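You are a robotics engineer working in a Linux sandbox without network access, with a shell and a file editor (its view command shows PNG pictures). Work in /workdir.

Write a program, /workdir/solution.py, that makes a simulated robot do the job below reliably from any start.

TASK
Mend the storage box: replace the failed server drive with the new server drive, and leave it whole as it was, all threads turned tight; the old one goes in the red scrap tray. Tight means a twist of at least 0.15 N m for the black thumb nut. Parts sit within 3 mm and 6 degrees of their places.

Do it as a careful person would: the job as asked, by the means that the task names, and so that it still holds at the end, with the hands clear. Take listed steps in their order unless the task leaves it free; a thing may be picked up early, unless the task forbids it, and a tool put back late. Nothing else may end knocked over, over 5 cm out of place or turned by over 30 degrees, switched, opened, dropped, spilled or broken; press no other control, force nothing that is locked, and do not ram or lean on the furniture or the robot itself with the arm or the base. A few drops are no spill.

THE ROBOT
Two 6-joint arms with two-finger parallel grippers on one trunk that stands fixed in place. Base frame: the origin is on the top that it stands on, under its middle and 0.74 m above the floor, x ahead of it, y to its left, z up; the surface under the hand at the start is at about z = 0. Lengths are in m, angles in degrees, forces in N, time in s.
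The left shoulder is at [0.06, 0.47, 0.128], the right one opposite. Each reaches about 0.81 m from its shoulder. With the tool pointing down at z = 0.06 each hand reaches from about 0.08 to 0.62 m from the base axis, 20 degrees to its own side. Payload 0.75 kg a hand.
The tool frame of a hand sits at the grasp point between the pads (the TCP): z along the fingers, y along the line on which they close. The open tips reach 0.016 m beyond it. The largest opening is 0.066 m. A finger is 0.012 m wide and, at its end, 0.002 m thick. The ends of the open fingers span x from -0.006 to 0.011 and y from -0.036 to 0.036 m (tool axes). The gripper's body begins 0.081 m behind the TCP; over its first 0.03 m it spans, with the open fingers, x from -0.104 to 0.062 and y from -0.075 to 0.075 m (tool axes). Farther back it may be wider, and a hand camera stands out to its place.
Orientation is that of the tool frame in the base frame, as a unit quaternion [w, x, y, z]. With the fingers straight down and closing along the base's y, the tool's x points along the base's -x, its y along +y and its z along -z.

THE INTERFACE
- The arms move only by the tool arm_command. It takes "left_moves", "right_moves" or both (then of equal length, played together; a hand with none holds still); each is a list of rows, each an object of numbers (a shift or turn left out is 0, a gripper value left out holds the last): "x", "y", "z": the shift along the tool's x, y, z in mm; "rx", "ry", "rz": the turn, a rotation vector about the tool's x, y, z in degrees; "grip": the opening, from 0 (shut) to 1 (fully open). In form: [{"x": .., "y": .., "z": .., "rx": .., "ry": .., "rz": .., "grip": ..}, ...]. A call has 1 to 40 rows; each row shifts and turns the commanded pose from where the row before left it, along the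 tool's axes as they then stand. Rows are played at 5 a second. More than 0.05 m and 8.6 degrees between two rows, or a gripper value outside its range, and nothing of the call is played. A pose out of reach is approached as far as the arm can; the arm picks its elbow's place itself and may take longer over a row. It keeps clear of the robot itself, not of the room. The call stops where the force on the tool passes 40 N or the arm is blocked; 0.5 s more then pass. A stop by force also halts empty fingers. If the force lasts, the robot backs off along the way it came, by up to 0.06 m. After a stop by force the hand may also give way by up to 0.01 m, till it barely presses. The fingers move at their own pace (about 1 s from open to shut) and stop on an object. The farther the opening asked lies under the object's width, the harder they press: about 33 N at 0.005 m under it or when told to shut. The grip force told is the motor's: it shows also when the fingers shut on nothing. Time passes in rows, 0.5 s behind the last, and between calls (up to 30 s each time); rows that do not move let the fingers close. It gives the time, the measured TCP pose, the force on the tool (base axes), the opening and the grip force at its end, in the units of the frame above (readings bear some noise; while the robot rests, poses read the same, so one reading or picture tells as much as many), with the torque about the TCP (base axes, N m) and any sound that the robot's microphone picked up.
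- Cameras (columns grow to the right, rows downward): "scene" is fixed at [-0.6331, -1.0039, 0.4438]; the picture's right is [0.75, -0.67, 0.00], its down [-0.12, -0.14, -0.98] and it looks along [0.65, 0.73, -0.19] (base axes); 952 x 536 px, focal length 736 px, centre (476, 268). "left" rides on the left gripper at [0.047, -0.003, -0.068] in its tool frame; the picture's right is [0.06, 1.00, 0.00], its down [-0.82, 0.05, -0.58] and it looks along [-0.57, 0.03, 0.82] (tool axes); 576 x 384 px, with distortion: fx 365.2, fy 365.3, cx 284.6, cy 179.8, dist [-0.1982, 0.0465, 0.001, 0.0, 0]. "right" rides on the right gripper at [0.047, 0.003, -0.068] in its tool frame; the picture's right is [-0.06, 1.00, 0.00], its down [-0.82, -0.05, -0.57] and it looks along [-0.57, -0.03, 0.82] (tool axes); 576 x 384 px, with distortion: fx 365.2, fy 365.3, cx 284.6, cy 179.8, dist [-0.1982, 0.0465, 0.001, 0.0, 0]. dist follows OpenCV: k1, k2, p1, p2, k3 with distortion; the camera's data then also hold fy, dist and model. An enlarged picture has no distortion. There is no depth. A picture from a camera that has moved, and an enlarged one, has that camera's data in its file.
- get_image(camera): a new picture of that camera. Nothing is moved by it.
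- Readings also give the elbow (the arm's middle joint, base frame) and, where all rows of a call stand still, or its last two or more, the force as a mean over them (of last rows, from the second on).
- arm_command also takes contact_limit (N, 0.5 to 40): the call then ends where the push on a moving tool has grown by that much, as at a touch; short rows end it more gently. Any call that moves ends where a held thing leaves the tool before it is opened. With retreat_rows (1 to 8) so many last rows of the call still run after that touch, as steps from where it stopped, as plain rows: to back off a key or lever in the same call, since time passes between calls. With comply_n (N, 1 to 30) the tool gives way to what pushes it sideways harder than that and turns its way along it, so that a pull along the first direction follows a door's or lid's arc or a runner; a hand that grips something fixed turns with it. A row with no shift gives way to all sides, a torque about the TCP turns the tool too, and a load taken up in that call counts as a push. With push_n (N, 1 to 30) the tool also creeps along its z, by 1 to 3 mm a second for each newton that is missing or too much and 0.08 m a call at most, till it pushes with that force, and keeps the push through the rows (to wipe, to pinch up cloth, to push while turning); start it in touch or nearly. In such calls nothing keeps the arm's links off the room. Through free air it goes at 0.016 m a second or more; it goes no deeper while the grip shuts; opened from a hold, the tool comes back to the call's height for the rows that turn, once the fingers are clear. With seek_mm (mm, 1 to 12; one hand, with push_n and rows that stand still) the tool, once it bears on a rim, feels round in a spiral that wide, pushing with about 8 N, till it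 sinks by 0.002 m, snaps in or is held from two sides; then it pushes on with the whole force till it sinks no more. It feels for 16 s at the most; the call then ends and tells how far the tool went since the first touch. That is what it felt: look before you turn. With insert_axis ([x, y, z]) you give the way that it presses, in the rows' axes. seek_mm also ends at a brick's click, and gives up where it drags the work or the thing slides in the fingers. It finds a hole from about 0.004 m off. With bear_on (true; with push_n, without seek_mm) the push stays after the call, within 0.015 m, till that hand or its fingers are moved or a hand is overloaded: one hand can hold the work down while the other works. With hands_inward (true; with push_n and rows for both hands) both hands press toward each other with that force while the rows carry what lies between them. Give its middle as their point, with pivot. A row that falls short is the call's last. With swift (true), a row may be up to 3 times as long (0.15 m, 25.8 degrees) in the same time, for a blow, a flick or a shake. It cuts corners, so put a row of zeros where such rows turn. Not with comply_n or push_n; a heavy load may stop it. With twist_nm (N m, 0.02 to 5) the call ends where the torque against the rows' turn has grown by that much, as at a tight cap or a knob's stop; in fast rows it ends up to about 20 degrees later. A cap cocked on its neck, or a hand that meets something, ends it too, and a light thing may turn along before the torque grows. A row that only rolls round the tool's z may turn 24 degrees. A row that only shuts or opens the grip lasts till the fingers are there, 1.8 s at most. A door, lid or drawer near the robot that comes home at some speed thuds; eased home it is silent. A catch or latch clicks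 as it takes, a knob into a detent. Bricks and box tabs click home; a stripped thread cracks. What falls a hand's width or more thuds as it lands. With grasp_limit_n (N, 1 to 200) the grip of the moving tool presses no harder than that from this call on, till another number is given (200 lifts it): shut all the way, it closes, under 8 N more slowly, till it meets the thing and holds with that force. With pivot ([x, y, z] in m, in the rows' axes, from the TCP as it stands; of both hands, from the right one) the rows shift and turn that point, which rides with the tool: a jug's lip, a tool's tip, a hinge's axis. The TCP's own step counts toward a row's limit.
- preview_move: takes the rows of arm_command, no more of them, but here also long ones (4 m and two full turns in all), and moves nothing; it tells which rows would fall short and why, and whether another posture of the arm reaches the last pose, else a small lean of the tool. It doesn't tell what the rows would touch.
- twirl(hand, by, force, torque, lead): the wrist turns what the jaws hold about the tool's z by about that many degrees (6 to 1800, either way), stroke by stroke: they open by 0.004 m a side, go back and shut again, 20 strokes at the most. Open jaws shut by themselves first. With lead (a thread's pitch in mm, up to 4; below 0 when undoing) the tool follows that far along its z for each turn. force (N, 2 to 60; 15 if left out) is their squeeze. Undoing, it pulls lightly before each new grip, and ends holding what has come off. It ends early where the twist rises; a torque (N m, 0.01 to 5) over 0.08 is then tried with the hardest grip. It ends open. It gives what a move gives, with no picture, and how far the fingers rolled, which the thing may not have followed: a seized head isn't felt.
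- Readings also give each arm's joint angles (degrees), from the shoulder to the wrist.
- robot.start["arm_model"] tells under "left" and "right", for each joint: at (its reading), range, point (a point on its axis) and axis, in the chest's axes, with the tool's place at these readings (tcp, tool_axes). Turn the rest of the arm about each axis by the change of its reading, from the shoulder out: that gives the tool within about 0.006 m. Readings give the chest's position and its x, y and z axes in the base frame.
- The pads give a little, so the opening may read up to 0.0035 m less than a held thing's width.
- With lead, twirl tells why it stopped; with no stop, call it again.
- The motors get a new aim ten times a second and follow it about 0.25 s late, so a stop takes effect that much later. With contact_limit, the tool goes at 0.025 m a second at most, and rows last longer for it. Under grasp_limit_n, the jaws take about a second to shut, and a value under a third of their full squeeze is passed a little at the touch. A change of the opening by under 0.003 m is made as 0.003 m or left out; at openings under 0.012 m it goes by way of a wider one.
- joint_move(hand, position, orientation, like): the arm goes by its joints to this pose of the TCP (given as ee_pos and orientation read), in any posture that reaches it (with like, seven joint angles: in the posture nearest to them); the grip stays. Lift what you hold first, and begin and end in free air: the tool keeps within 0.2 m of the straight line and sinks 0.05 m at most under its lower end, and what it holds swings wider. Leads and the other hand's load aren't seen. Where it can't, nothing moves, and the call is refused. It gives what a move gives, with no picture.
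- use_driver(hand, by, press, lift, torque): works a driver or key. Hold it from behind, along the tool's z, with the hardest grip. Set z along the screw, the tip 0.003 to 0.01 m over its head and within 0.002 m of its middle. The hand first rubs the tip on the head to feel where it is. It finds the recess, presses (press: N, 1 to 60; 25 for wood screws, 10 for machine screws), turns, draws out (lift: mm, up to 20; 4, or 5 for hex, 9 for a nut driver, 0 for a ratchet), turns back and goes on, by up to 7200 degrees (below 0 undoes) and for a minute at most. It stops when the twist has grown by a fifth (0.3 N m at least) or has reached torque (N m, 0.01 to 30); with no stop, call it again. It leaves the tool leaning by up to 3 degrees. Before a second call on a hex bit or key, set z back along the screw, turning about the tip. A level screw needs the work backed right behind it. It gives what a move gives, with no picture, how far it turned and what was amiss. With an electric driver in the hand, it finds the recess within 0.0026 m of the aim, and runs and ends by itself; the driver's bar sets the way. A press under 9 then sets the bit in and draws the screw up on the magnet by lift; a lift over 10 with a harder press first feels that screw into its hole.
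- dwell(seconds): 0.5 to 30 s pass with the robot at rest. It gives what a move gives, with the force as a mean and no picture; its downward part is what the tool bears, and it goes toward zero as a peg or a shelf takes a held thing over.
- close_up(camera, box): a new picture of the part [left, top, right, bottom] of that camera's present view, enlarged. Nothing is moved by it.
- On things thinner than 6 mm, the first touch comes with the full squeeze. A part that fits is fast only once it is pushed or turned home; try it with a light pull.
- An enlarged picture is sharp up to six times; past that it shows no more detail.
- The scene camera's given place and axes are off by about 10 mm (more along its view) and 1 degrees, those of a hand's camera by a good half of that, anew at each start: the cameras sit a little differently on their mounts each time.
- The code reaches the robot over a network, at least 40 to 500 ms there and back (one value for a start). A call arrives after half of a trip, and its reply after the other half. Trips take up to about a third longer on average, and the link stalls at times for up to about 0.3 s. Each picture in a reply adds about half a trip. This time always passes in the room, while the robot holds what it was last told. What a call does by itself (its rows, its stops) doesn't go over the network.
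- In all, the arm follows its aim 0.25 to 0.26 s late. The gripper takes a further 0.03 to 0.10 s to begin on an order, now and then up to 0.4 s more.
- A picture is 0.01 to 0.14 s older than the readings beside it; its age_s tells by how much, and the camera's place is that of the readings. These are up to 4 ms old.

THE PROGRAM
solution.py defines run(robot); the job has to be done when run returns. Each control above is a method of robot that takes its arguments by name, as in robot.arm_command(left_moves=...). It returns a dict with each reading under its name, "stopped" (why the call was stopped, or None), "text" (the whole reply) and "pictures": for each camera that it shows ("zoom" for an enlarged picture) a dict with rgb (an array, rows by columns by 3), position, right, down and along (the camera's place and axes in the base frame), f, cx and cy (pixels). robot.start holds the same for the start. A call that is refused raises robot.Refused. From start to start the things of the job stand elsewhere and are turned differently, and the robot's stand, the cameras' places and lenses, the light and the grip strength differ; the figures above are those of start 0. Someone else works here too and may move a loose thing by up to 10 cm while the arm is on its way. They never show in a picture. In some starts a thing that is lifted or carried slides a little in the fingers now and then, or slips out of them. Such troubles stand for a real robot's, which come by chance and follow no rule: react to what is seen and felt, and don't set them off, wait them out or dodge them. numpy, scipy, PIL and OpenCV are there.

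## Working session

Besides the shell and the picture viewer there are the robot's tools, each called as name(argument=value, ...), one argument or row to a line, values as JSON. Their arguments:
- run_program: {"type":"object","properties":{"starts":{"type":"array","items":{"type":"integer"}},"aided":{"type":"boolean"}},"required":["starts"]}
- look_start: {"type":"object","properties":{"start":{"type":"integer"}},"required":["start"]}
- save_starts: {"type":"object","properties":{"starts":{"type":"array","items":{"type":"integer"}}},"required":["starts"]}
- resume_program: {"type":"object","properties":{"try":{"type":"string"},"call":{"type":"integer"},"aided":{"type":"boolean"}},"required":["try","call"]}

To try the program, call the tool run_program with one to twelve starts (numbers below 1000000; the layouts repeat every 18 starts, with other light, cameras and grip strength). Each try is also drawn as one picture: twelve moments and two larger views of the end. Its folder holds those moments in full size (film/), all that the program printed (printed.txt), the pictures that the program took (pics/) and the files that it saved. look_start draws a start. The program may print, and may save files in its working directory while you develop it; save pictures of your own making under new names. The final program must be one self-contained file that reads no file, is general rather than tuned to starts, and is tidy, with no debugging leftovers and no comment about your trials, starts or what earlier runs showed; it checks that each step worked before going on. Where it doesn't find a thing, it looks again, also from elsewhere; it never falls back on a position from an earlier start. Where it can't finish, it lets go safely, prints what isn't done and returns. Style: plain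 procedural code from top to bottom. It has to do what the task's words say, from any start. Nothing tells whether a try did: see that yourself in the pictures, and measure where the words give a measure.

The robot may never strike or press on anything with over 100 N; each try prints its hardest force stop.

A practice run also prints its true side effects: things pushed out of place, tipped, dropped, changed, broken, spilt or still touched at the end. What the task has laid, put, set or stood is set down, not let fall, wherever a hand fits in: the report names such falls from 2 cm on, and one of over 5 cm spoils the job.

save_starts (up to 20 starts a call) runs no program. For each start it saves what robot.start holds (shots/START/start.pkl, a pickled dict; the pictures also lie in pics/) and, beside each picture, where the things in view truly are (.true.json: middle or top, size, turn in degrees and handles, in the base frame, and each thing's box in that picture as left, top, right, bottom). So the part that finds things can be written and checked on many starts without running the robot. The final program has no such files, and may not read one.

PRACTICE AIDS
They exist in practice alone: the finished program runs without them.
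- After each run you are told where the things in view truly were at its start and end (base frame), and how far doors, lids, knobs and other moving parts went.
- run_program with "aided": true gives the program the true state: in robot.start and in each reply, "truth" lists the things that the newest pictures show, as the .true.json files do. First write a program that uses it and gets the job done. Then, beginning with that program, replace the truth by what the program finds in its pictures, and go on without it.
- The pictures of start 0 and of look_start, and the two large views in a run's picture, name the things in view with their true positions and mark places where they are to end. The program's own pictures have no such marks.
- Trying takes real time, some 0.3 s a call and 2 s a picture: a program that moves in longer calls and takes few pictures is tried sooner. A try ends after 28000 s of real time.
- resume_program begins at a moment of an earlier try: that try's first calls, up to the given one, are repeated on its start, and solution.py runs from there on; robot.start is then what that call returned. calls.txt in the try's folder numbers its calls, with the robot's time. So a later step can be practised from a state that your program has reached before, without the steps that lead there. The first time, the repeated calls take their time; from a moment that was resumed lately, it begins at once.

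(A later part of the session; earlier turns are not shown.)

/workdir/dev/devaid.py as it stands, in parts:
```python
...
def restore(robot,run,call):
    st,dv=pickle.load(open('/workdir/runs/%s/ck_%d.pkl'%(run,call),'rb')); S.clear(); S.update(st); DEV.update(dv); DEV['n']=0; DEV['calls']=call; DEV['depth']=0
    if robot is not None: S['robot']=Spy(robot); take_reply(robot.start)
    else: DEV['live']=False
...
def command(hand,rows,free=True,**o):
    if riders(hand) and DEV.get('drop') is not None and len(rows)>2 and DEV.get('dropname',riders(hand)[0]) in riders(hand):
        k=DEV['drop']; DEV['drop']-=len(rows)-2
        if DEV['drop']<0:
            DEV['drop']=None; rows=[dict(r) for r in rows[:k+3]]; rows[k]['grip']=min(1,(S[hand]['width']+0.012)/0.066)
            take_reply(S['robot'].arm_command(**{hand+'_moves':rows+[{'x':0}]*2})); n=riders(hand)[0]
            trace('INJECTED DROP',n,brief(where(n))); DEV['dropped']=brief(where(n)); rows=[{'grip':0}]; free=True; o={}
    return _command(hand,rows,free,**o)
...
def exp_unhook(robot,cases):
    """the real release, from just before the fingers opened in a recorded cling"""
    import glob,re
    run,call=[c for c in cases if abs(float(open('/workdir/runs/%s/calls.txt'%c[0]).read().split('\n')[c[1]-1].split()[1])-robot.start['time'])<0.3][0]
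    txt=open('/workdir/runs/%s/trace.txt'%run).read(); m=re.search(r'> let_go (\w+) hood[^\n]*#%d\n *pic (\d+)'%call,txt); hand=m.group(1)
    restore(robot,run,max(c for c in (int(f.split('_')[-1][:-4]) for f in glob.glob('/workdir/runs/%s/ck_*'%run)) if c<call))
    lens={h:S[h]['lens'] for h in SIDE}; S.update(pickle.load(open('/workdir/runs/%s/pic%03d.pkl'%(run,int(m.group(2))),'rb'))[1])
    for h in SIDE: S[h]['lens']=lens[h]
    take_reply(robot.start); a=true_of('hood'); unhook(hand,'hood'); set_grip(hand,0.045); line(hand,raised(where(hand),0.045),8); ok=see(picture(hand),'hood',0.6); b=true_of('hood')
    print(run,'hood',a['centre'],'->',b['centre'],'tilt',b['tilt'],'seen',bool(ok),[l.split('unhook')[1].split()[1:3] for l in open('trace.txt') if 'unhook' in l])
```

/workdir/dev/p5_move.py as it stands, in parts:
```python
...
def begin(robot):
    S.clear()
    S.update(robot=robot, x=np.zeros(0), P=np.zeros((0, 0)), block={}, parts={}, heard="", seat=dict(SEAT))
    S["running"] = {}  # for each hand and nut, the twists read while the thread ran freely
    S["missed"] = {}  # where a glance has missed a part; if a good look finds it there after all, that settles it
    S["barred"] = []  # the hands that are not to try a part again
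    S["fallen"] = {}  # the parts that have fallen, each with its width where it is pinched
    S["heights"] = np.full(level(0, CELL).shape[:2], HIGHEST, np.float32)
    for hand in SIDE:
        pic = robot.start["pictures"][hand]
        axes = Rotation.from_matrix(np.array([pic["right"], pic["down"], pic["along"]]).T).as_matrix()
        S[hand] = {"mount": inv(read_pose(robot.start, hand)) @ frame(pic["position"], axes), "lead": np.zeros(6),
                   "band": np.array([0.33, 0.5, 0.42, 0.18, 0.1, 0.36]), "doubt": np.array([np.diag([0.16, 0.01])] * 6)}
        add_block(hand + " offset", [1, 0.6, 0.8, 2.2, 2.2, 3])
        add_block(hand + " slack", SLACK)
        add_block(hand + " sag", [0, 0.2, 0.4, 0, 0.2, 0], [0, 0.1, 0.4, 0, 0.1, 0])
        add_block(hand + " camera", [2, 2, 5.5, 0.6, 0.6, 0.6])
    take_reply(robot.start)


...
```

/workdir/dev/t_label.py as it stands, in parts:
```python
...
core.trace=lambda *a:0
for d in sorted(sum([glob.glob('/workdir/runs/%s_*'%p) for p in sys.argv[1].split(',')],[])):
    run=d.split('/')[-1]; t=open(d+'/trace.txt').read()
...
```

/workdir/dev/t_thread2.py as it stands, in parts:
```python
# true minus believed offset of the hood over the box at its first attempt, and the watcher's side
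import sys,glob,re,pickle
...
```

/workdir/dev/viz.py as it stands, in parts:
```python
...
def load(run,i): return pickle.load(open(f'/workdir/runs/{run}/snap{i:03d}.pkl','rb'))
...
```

View /workdir/pics/a.png

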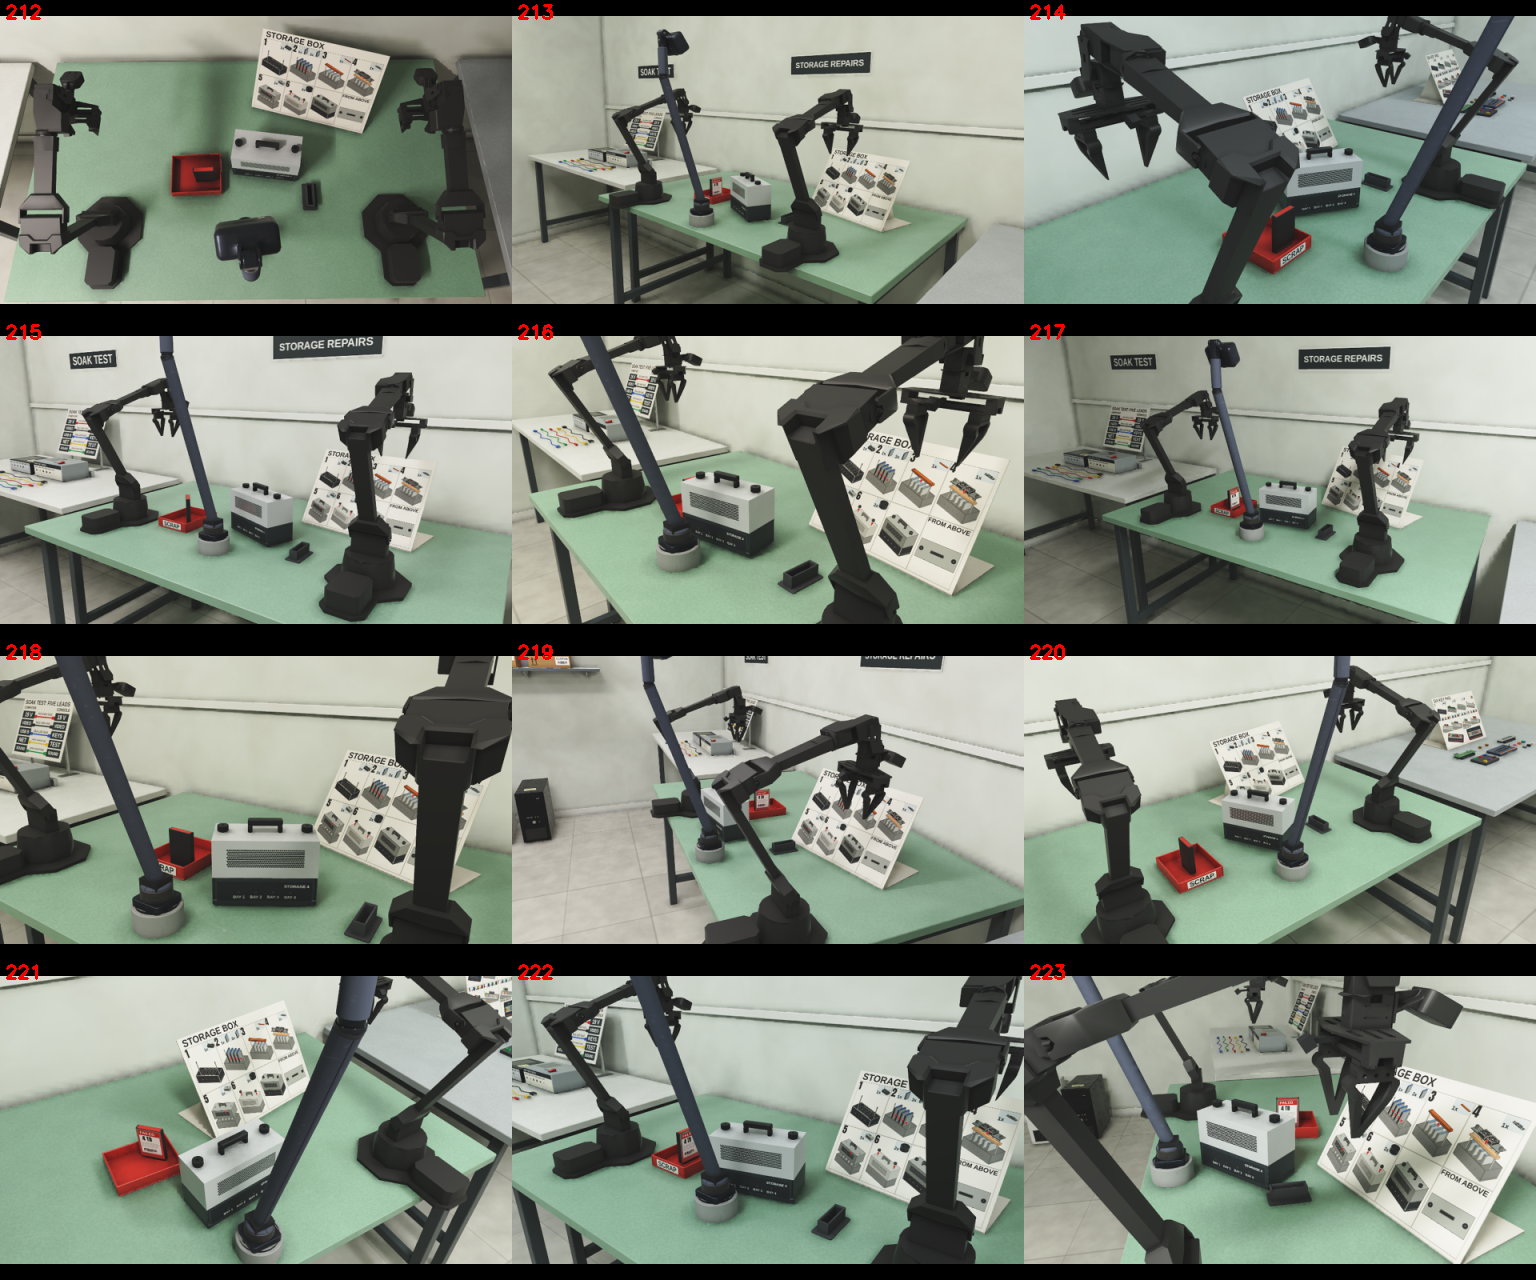

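```bash
cd /workdir/runs; cat > ../dev/t_seq.py <<'E'
# picture sequence of a built run, with call numbers: t_seq.py RUN [from]
import json,glob,sys
r='/workdir/runs/'+sys.argv[1]
L=[l.split() for l in open(r+'/calls.txt') if l.strip()]; k=[l[0] for l in L if l[3]!='arm_command']
fs=[f for f in sorted(glob.glob(r+'/pics/*.json'),key=lambda f:int(f.split('/')[-1].split('_')[0])) if 'true' not in f and '/000_' not in f]
out=[]
for f,c in zip(fs,k):
    j=json.load(open(f)); n=f.split('/')[-1][:-5]
    out.append('%s#%s(%d %d %d)'%(n.replace('_left','l').replace('_right','r').replace('_scene','s').replace('_zoom','z'),c,*[1000*v for v in j['position']]))
a=int(sys.argv[2]) if len(sys.argv)>2 else 40; b=int(sys.argv[3]) if len(sys.argv)>3 else 999
print(' '.join(out[a:b]))
E
python3 ../dev/t_seq.py 083_start215 58; echo; python3 ../dev/t_seq.py 083_start212 112 175
```

```text
253r#211(153 -88 241) 270r#227(155 -87 240) 284r#240(155 -86 242) 296r#251(240 -679 128) 301r#256(241 -678 132) 305l#260(90 110 286) 308l#262(211 10 267) 310l#264(214 11 238) 312l#266(214 11 218) 315l#269(214 12 315) 319l#273(310 415 191) 325l#278(308 412 151) 328l#281(308 413 198) 331l#284(89 108 271) 333l#286(207 0 257) 336l#289(209 2 229) 339l#292(210 2 209) 343l#295(209 1 247) 347l#299(431 571 113) 353l#305(436 574 131) 358l#309(119 52 332) 360l#311(208 2 243) 363l#314(209 1 214) 366l#317(209 1 193) 369l#320(209 1 247) 372l#323(386 91 109) 379l#329(387 90 122) 383r#333(96 -217 272) 386l#336(51 312 220) 388l#338(90 19 328) 392l#341(114 -51 206) 394l#343(116 -50 181) 398l#347(115 -49 158) 404l#353(118 -50 264) 408l#357(94 183 192) 410l#359(91 182 186) 416l#364(92 182 195) 419r#367(181 -374 200) 421r#369(61 -242 214) 424r#372(63 -245 189) 426r#374(64 -245 168) 429r#377(64 -247 207) 436r#383(149 -49 290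) 437l#384(325 184 175) 440r#387(147 -48 247) 441l#388(325 184 175) 448r#395(146 -49 229) 449l#396(325 184 175) 454l#400(488 110 250) 457l#403(386 90 128) 459l#405(386 91 98) 461l#407(386 91 75) 464l#410(386 92 112) 469l#415(207 1 247) 470r#416(324 -283 367) 473l#419(210 3 235) 474r#420(323 -283 367) 480l#425(208 3 224) 481r#426(323 -283 368) 485l#430(208 3 238) 486r#431(323 -283 368) 490l#435(440 465 221) 493l#438(438 575 128) 496l#441(438 574 100) 499l#444(439 574 79) 506l#450(442 465 220) 509l#453(438 572 130) 511l#455(440 573 101) 513l#457(439 573 80) 516l#460(438 573 120) 522l#466(207 0 247) 523r#467(322 -283 368) 526l#470(208 4 244) 528r#471(322 -283 368) 532l#475(209 2 232) 533r#476(322 -284 368) 537l#480(209 2 259) 538r#481(321 -284 368) 541l#484(251 159 293) 543l#486(308 411 201) 546l#489(309 413 174) 549l#492(309 411 150) 553l#495(308 412 188) 557l#499(214 9 329) 558r#500(231 -295 254) 563l#505(215 12 231) 564r#506(231 -295 254) 568l#510(214 11 220) 569r#511(231 -295 254) 573l#515(213 13 265) 574r#516(231 -295 254) 581l#522(413 203 250) 584l#525(321 214 137) 588l#529(319 215 107) 592l#533(319 215 87) 595l#536(318 215 126) 597l#538(217 -16 271) 612l#553(216 -18 243) 625l#565(216 -18 242) 637l#577(216 -16 241) 644l#584(215 -16 241) 653l#592(216 -17 241) 662l#601(215 -17 239) 676l#615(214 -16 238) 698l#636(261 2 279) 704r#642(329 -670 249) 707r#645(242 -679 139) 709r#647(240 -678 111) 712r#650(240 -679 88) 715r#653(241 -680 127) 720r#658(199 -101 265) 736r#673(199 -103 244) 743r#680(199 -103 244) 750r#687(199 -103 243) 757r#694(199 -102 243) 766r#703(199 -102 242) 774r#710(199 -102 242) 796r#732(199 -103 241) 807r#743(209 -141 281)

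471r#423(270 -81 264) 472l#424(24 33 358) 474r#426(270 -83 254) 475l#427(24 34 358) 478r#430(269 -83 244) 479l#431(25 34 358) 490r#441(268 -85 258) 491l#442(25 34 358) 496r#447(298 -365 247) 501r#452(311 -286 137) 506r#456(301 -366 246) 508r#458(233 -208 227) 512r#462(367 -228 146) 514r#464(372 -230 120) 516r#466(371 -230 98) 523r#473(291 -285 374) 527r#477(288 -522 249) 530r#479(62 -243 245) 532r#481(324 -69 330) 534r#483(299 -142 223) 538r#487(376 -232 146) 541r#490(377 -232 119) 543r#492(377 -233 98) 546r#495(376 -233 137) 553r#501(271 -82 262) 554l#502(142 181 182) 557r#505(270 -83 257) 558l#506(141 181 181) 563r#511(270 -83 248) 564l#512(141 181 181) 568r#516(269 -85 273) 569l#517(141 182 181) 572l#520(484 363 393) 574l#522(363 359 188) 576l#524(363 358 161) 578l#526(363 357 137) 581l#529(360 358 171) 587l#534(289 23 313) 588r#535(21 -133 362) 592l#539(289 27 218) 593r#540(21 -133 362) 598l#545(289 27 206) 599r#546(21 -133 363) 603l#550(288 27 250) 604r#551(21 -133 363) 608l#555(475 198 248) 611l#557(355 315 221) 614l#560(405 235 136) 616l#562(402 238 109) 619l#565(402 237 87) 622l#568(402 237 126) 624l#570(289 -10 270) 631l#577(400 238 124) 636l#582(403 237 131) 641l#587(416 263 244) 645l#590(407 237 137) 647l#592(404 237 109) 649l#594(403 237 87) 652l#597(402 238 125) 654l#599(291 -11 269) 672l#617(291 -10 248) 684l#629(290 -9 241) 695l#639(288 -9 239)
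```

```bash
cd /workdir; sed -n 436,452p runs/083_start215/calls.txt | tr '\n' ';'; cat > solution.py <<'E'
def show(tag, r):
    print(tag, r["left_ee_pos"], r["left_contact_force"], r["left_torque"], r["left_gripper_width"], r["left_finger_force"], r.get("stopped"))
def run(robot):
    show("start", robot.start)
    show("shut", robot.arm_command(left_moves=[{"grip": 0}]))
    robot.get_image(camera="left")
    for k in range(3):
        show("open", robot.arm_command(left_moves=[{"grip": 1}]))
        show("shut", robot.arm_command(left_moves=[{"grip": 0}]))
    show("open", robot.arm_command(left_moves=[{"grip": 1}]))
    for k in range(8):
        show("down", robot.arm_command(left_moves=[{"z": 1}, {}, {}]))
E
```

```text
436 993.9 s arm_command;437 996.3 s arm_command;438 996.7 s get_image;439 999.4 s arm_command;440 1000.8 s arm_command;441 1001.1 s get_image;442 1003.7 s arm_command;443 1005.1 s arm_command;444 1005.4 s get_image;445 1007.4 s arm_command;446 1008.7 s arm_command;447 1011.8 s arm_command;448 1016.1 s arm_command;449 1020.7 s arm_command;450 1021.0 s get_image;451 1025.1 s arm_command;452 1027.5 s arm_command;
```

resume_program(
  try="083_start215",
  call=444,
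)

```text
start 215: the program ran to its end; ended at 1031 s after 17 calls; force stops 0; side effects: none; picture: runs/084_start215/film.png
truly, at the start (base frame, m): storage box chassis middle [0.193, -0.048, 0.079], turned -111.0 degrees; storage box hood middle [0.193, -0.048, 0.125], turned -111.0 degrees; new server drive middle [0.108, -0.245, 0.054], turned -90.0 degrees; black thumb nut middle [0.225, 0.036, 0.158], turned -111.0 degrees; black thumb nut middle [0.161, -0.132, 0.158], turned -111.0 degrees; scrap tray top [0.143, 0.245, 0.004], turned -90.0 degrees; leaflet middle [0.453, -0.325, 0.133], turned -99.0 degrees; red scrap tray middle [0.143, 0.245, 0.018], turned -90.0 degrees
truly, at the end (base frame, m): storage box chassis middle [0.193, -0.048, 0.079], turned -111.0 degrees; orange clamp bar middle [0.193, -0.049, 0.123], turned -111.0 degrees; fan bridge middle [0.499, 0.578, 0.009], turned -1.0 degrees; storage box hood middle [0.371, 0.38, 0.056], turned -31.0 degrees; server drive middle [0.212, 0.002, 0.066], turned -111.0 degrees; server drive middle [0.199, -0.031, 0.066], turned -111.0 degrees; new server drive middle [0.186, -0.065, 0.066], turned -111.0 degrees; server drive middle [0.174, -0.099, 0.066], turned -111.0 degrees; black thumb nut middle [0.367, 0.221, 0.008], turned 26.0 degrees; black thumb nut middle [0.288, -0.682, 0.008], turned -100.0 degrees; failed server drive middle [0.142, 0.242, 0.054], turned -45.0 degrees; scrap tray top [0.143, 0.245, 0.004], turned -90.0 degrees; leaflet middle [0.453, -0.325, 0.133], turned -99.0 degrees
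start [0.497, 0.5764, 0.0207] [0.3, -0.1, -0.4] [0.05, 0.0, 0.04] 0.0659 0.0 None
shut [0.4973, 0.5766, 0.0219] [-1.8, 0.4, -0.7] [0.03, -0.06, 0.03] 0.0502 32.6 None
open [0.4973, 0.5768, 0.022] [-0.5, -0.1, 0.2] [-0.01, -0.06, 0.04] 0.0659 0.2 None
shut [0.4974, 0.577, 0.0221] [0.3, 0.5, 0.9] [-0.05, -0.01, -0.01] 0.0491 32.6 None
open [0.4974, 0.5771, 0.0222] [1.0, 0.3, -0.8] [-0.05, -0.02, -0.02] 0.0659 0.1 None
shut [0.4974, 0.5774, 0.0225] [-0.4, 0.5, 0.1] [-0.02, 0.0, 0.0] 0.0491 32.5 None
open [0.4978, 0.5769, 0.0226] [0.6, 0.6, -0.2] [-0.03, -0.01, 0.04] 0.0659 0.0 None
shut [0.4978, 0.5771, 0.0227] [1.3, 0.2, 0.2] [-0.05, 0.01, 0.03] 0.0491 32.3 None
open [0.4978, 0.5772, 0.0227] [0.2, 0.3, -0.7] [-0.01, -0.04, 0.0] 0.0659 0.1 None
down [0.4979, 0.5772, 0.0228] [0.6, 0.4, 0.3] [-0.03, 0.08, 0.0] 0.0659 0.2 None
down [0.4984, 0.5773, 0.0228] [0.4, 0.2, -0.3] [-0.06, 0.03, 0.04] 0.0659 0.1 None
down [0.4987, 0.5773, 0.0228] [-1.1, -0.1, 0.6] [-0.01, 0.07, 0.01] 0.0659 0.0 None
down [0.499, 0.5776, 0.0229] [-0.8, -1.3, 0.7] [-0.02, 0.08, 0.01] 0.0659 0.0 None
down [0.4992, 0.5776, 0.0226] [-2.5, -1.1, 0.9] [-0.03, 0.05, -0.01] 0.0659 0.0 None
down [0.4998, 0.5776, 0.0216] [-1.5, -0.5, 1.5] [-0.03, 0.08, 0.01] 0.0659 0.0 None
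down [0.5003, 0.5777, 0.0208] [-0.9, -0.2, 1.8] [-0.04, 0.06, -0.03] 0.0659 0.0 None
down [0.5005, 0.5778, 0.0201] [-2.2, -0.8, 1.8] [-0.01, 0.08, 0.0] 0.0659 0.1 None
```

```bash
cd /workdir; cp safe_04.py solution.py; cmp solution.py runs/083_start223/solution.py && echo "same as run 083"; cd dev; export OMP_NUM_THREADS=1 OPENBLAS_NUM_THREADS=1; cat > t_inside.py <<'E'
# for each try: the watcher's picture while the hood hangs over the box (shows bar, bridge and drives): t_inside.py PREFIX
import sys,glob,json,cv2,numpy as np
ims=[]
for d in sorted(glob.glob('/workdir/runs/%s_*'%sys.argv[1])):
    fs=[f for f in sorted(glob.glob(d+'/pics/*.json'),key=lambda f:int(f.split('/')[-1].split('_')[0])) if 'true' not in f and '/000_' not in f and 'zoom' not in f]
    n=[int(f.split('/')[-1].split('_')[0]) for f in fs]; side=[f.split('_')[-1][:-5] for f in fs]; z=[json.load(open(f))['position'][2] for f in fs]
    pairs=[i for i in range(len(fs)-1) if side[i]!=side[i+1] and n[i+1]-n[i]<=2]
    groups=[]
    for i in pairs:
        if groups and i-groups[-1][-1]<=3: groups[-1].append(i)
        else: groups.append([i])
    groups=[g for g in groups if len(g)>=3]
    for i,tag in ((groups[-2][-1]+1,'bridge on'),(groups[-1][0]+1,'hood over')):
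        im=cv2.imread(fs[i][:-5]+'.png'); im=(255*(im/255.)**0.75).astype(np.uint8); im=cv2.resize(im,(384,256),interpolation=cv2.INTER_AREA)
        cv2.putText(im,'%s %s'%(d.split('start')[-1],tag),(5,18),0,.6,(0,0,255),2); ims.append(im)
cv2.imwrite('/workdir/pics/a.png',np.vstack([np.hstack(ims[i:i+4]) for i in range(0,len(ims),4)]))
E
python3 t_inside.py 083
```

```text
same as run 083
```

View /workdir/pics/a.png

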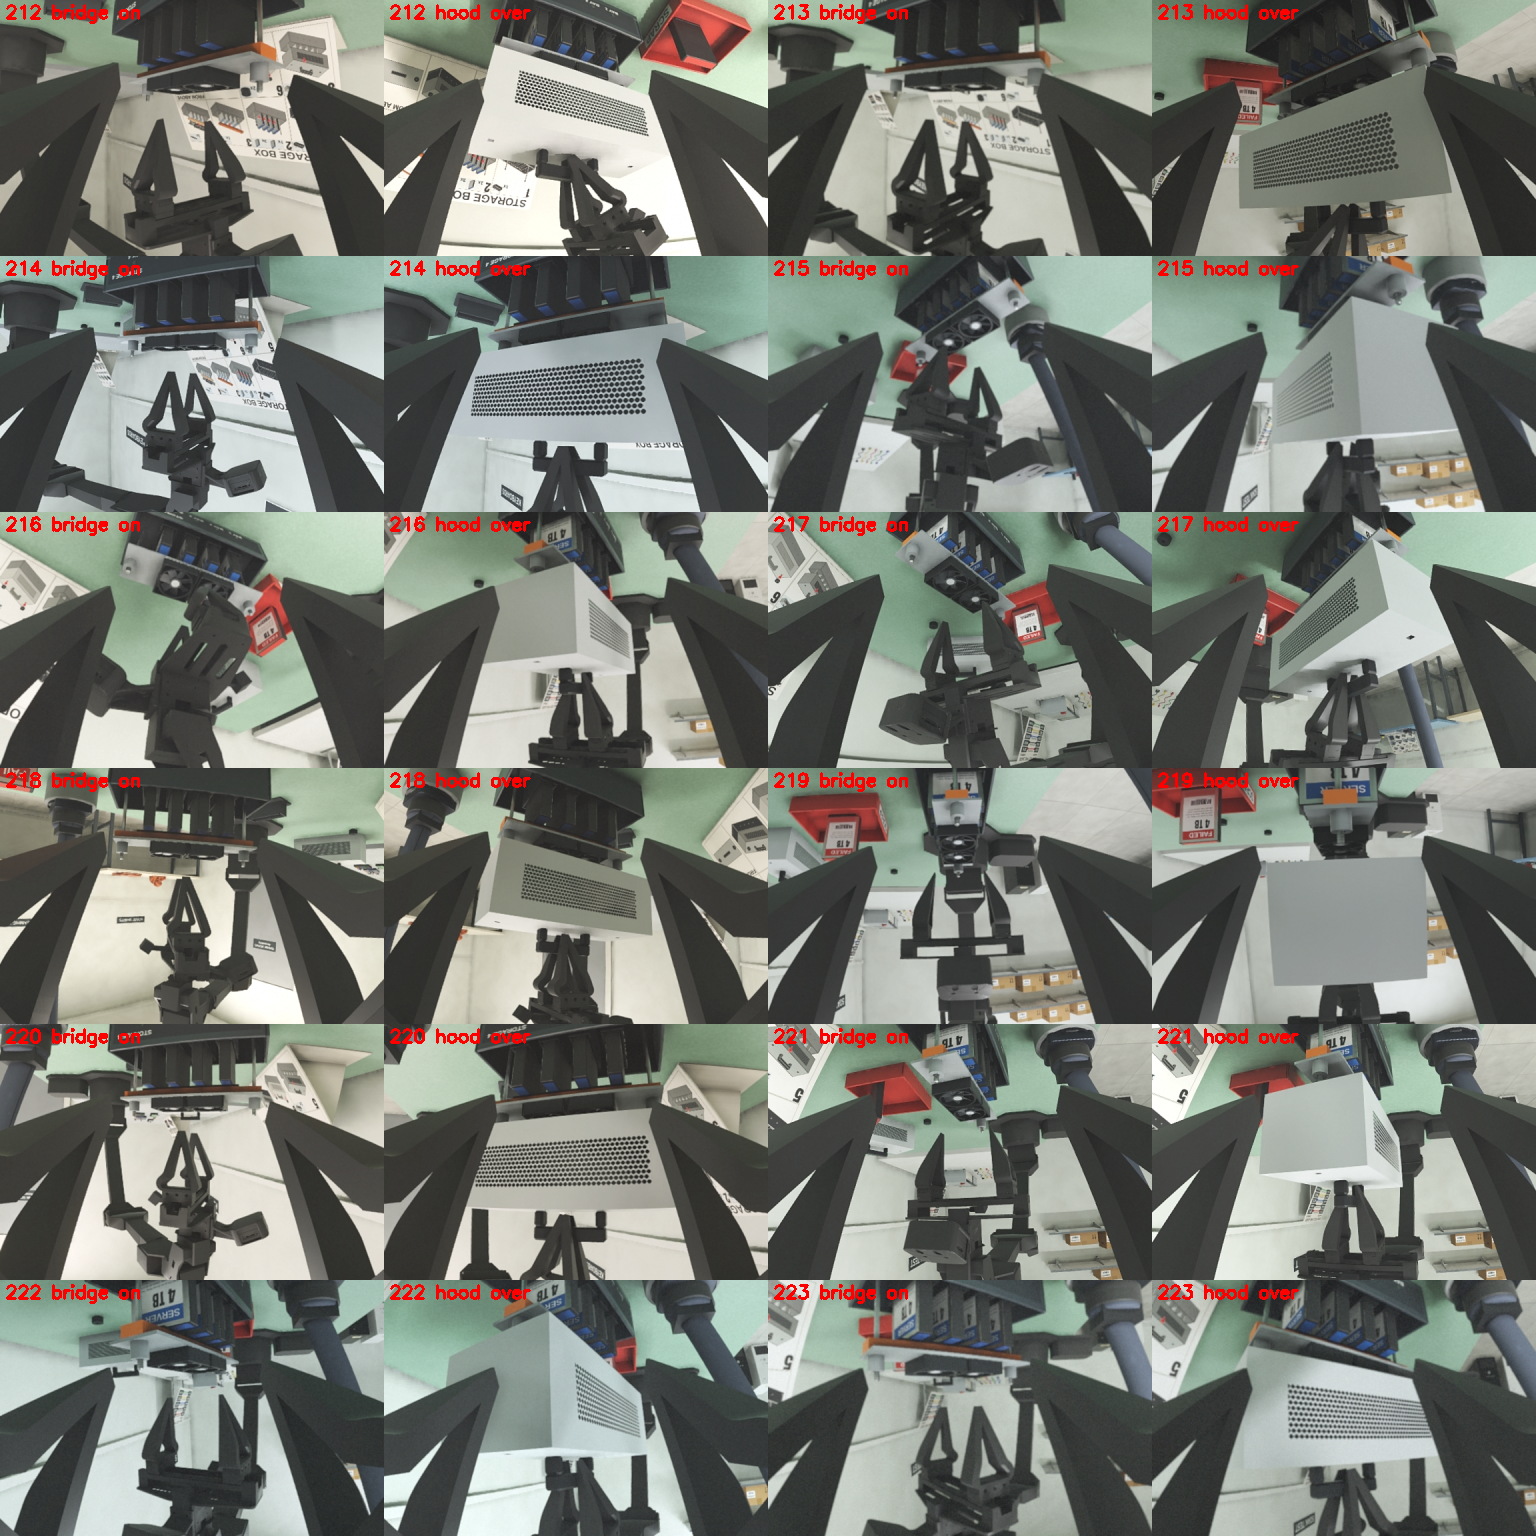

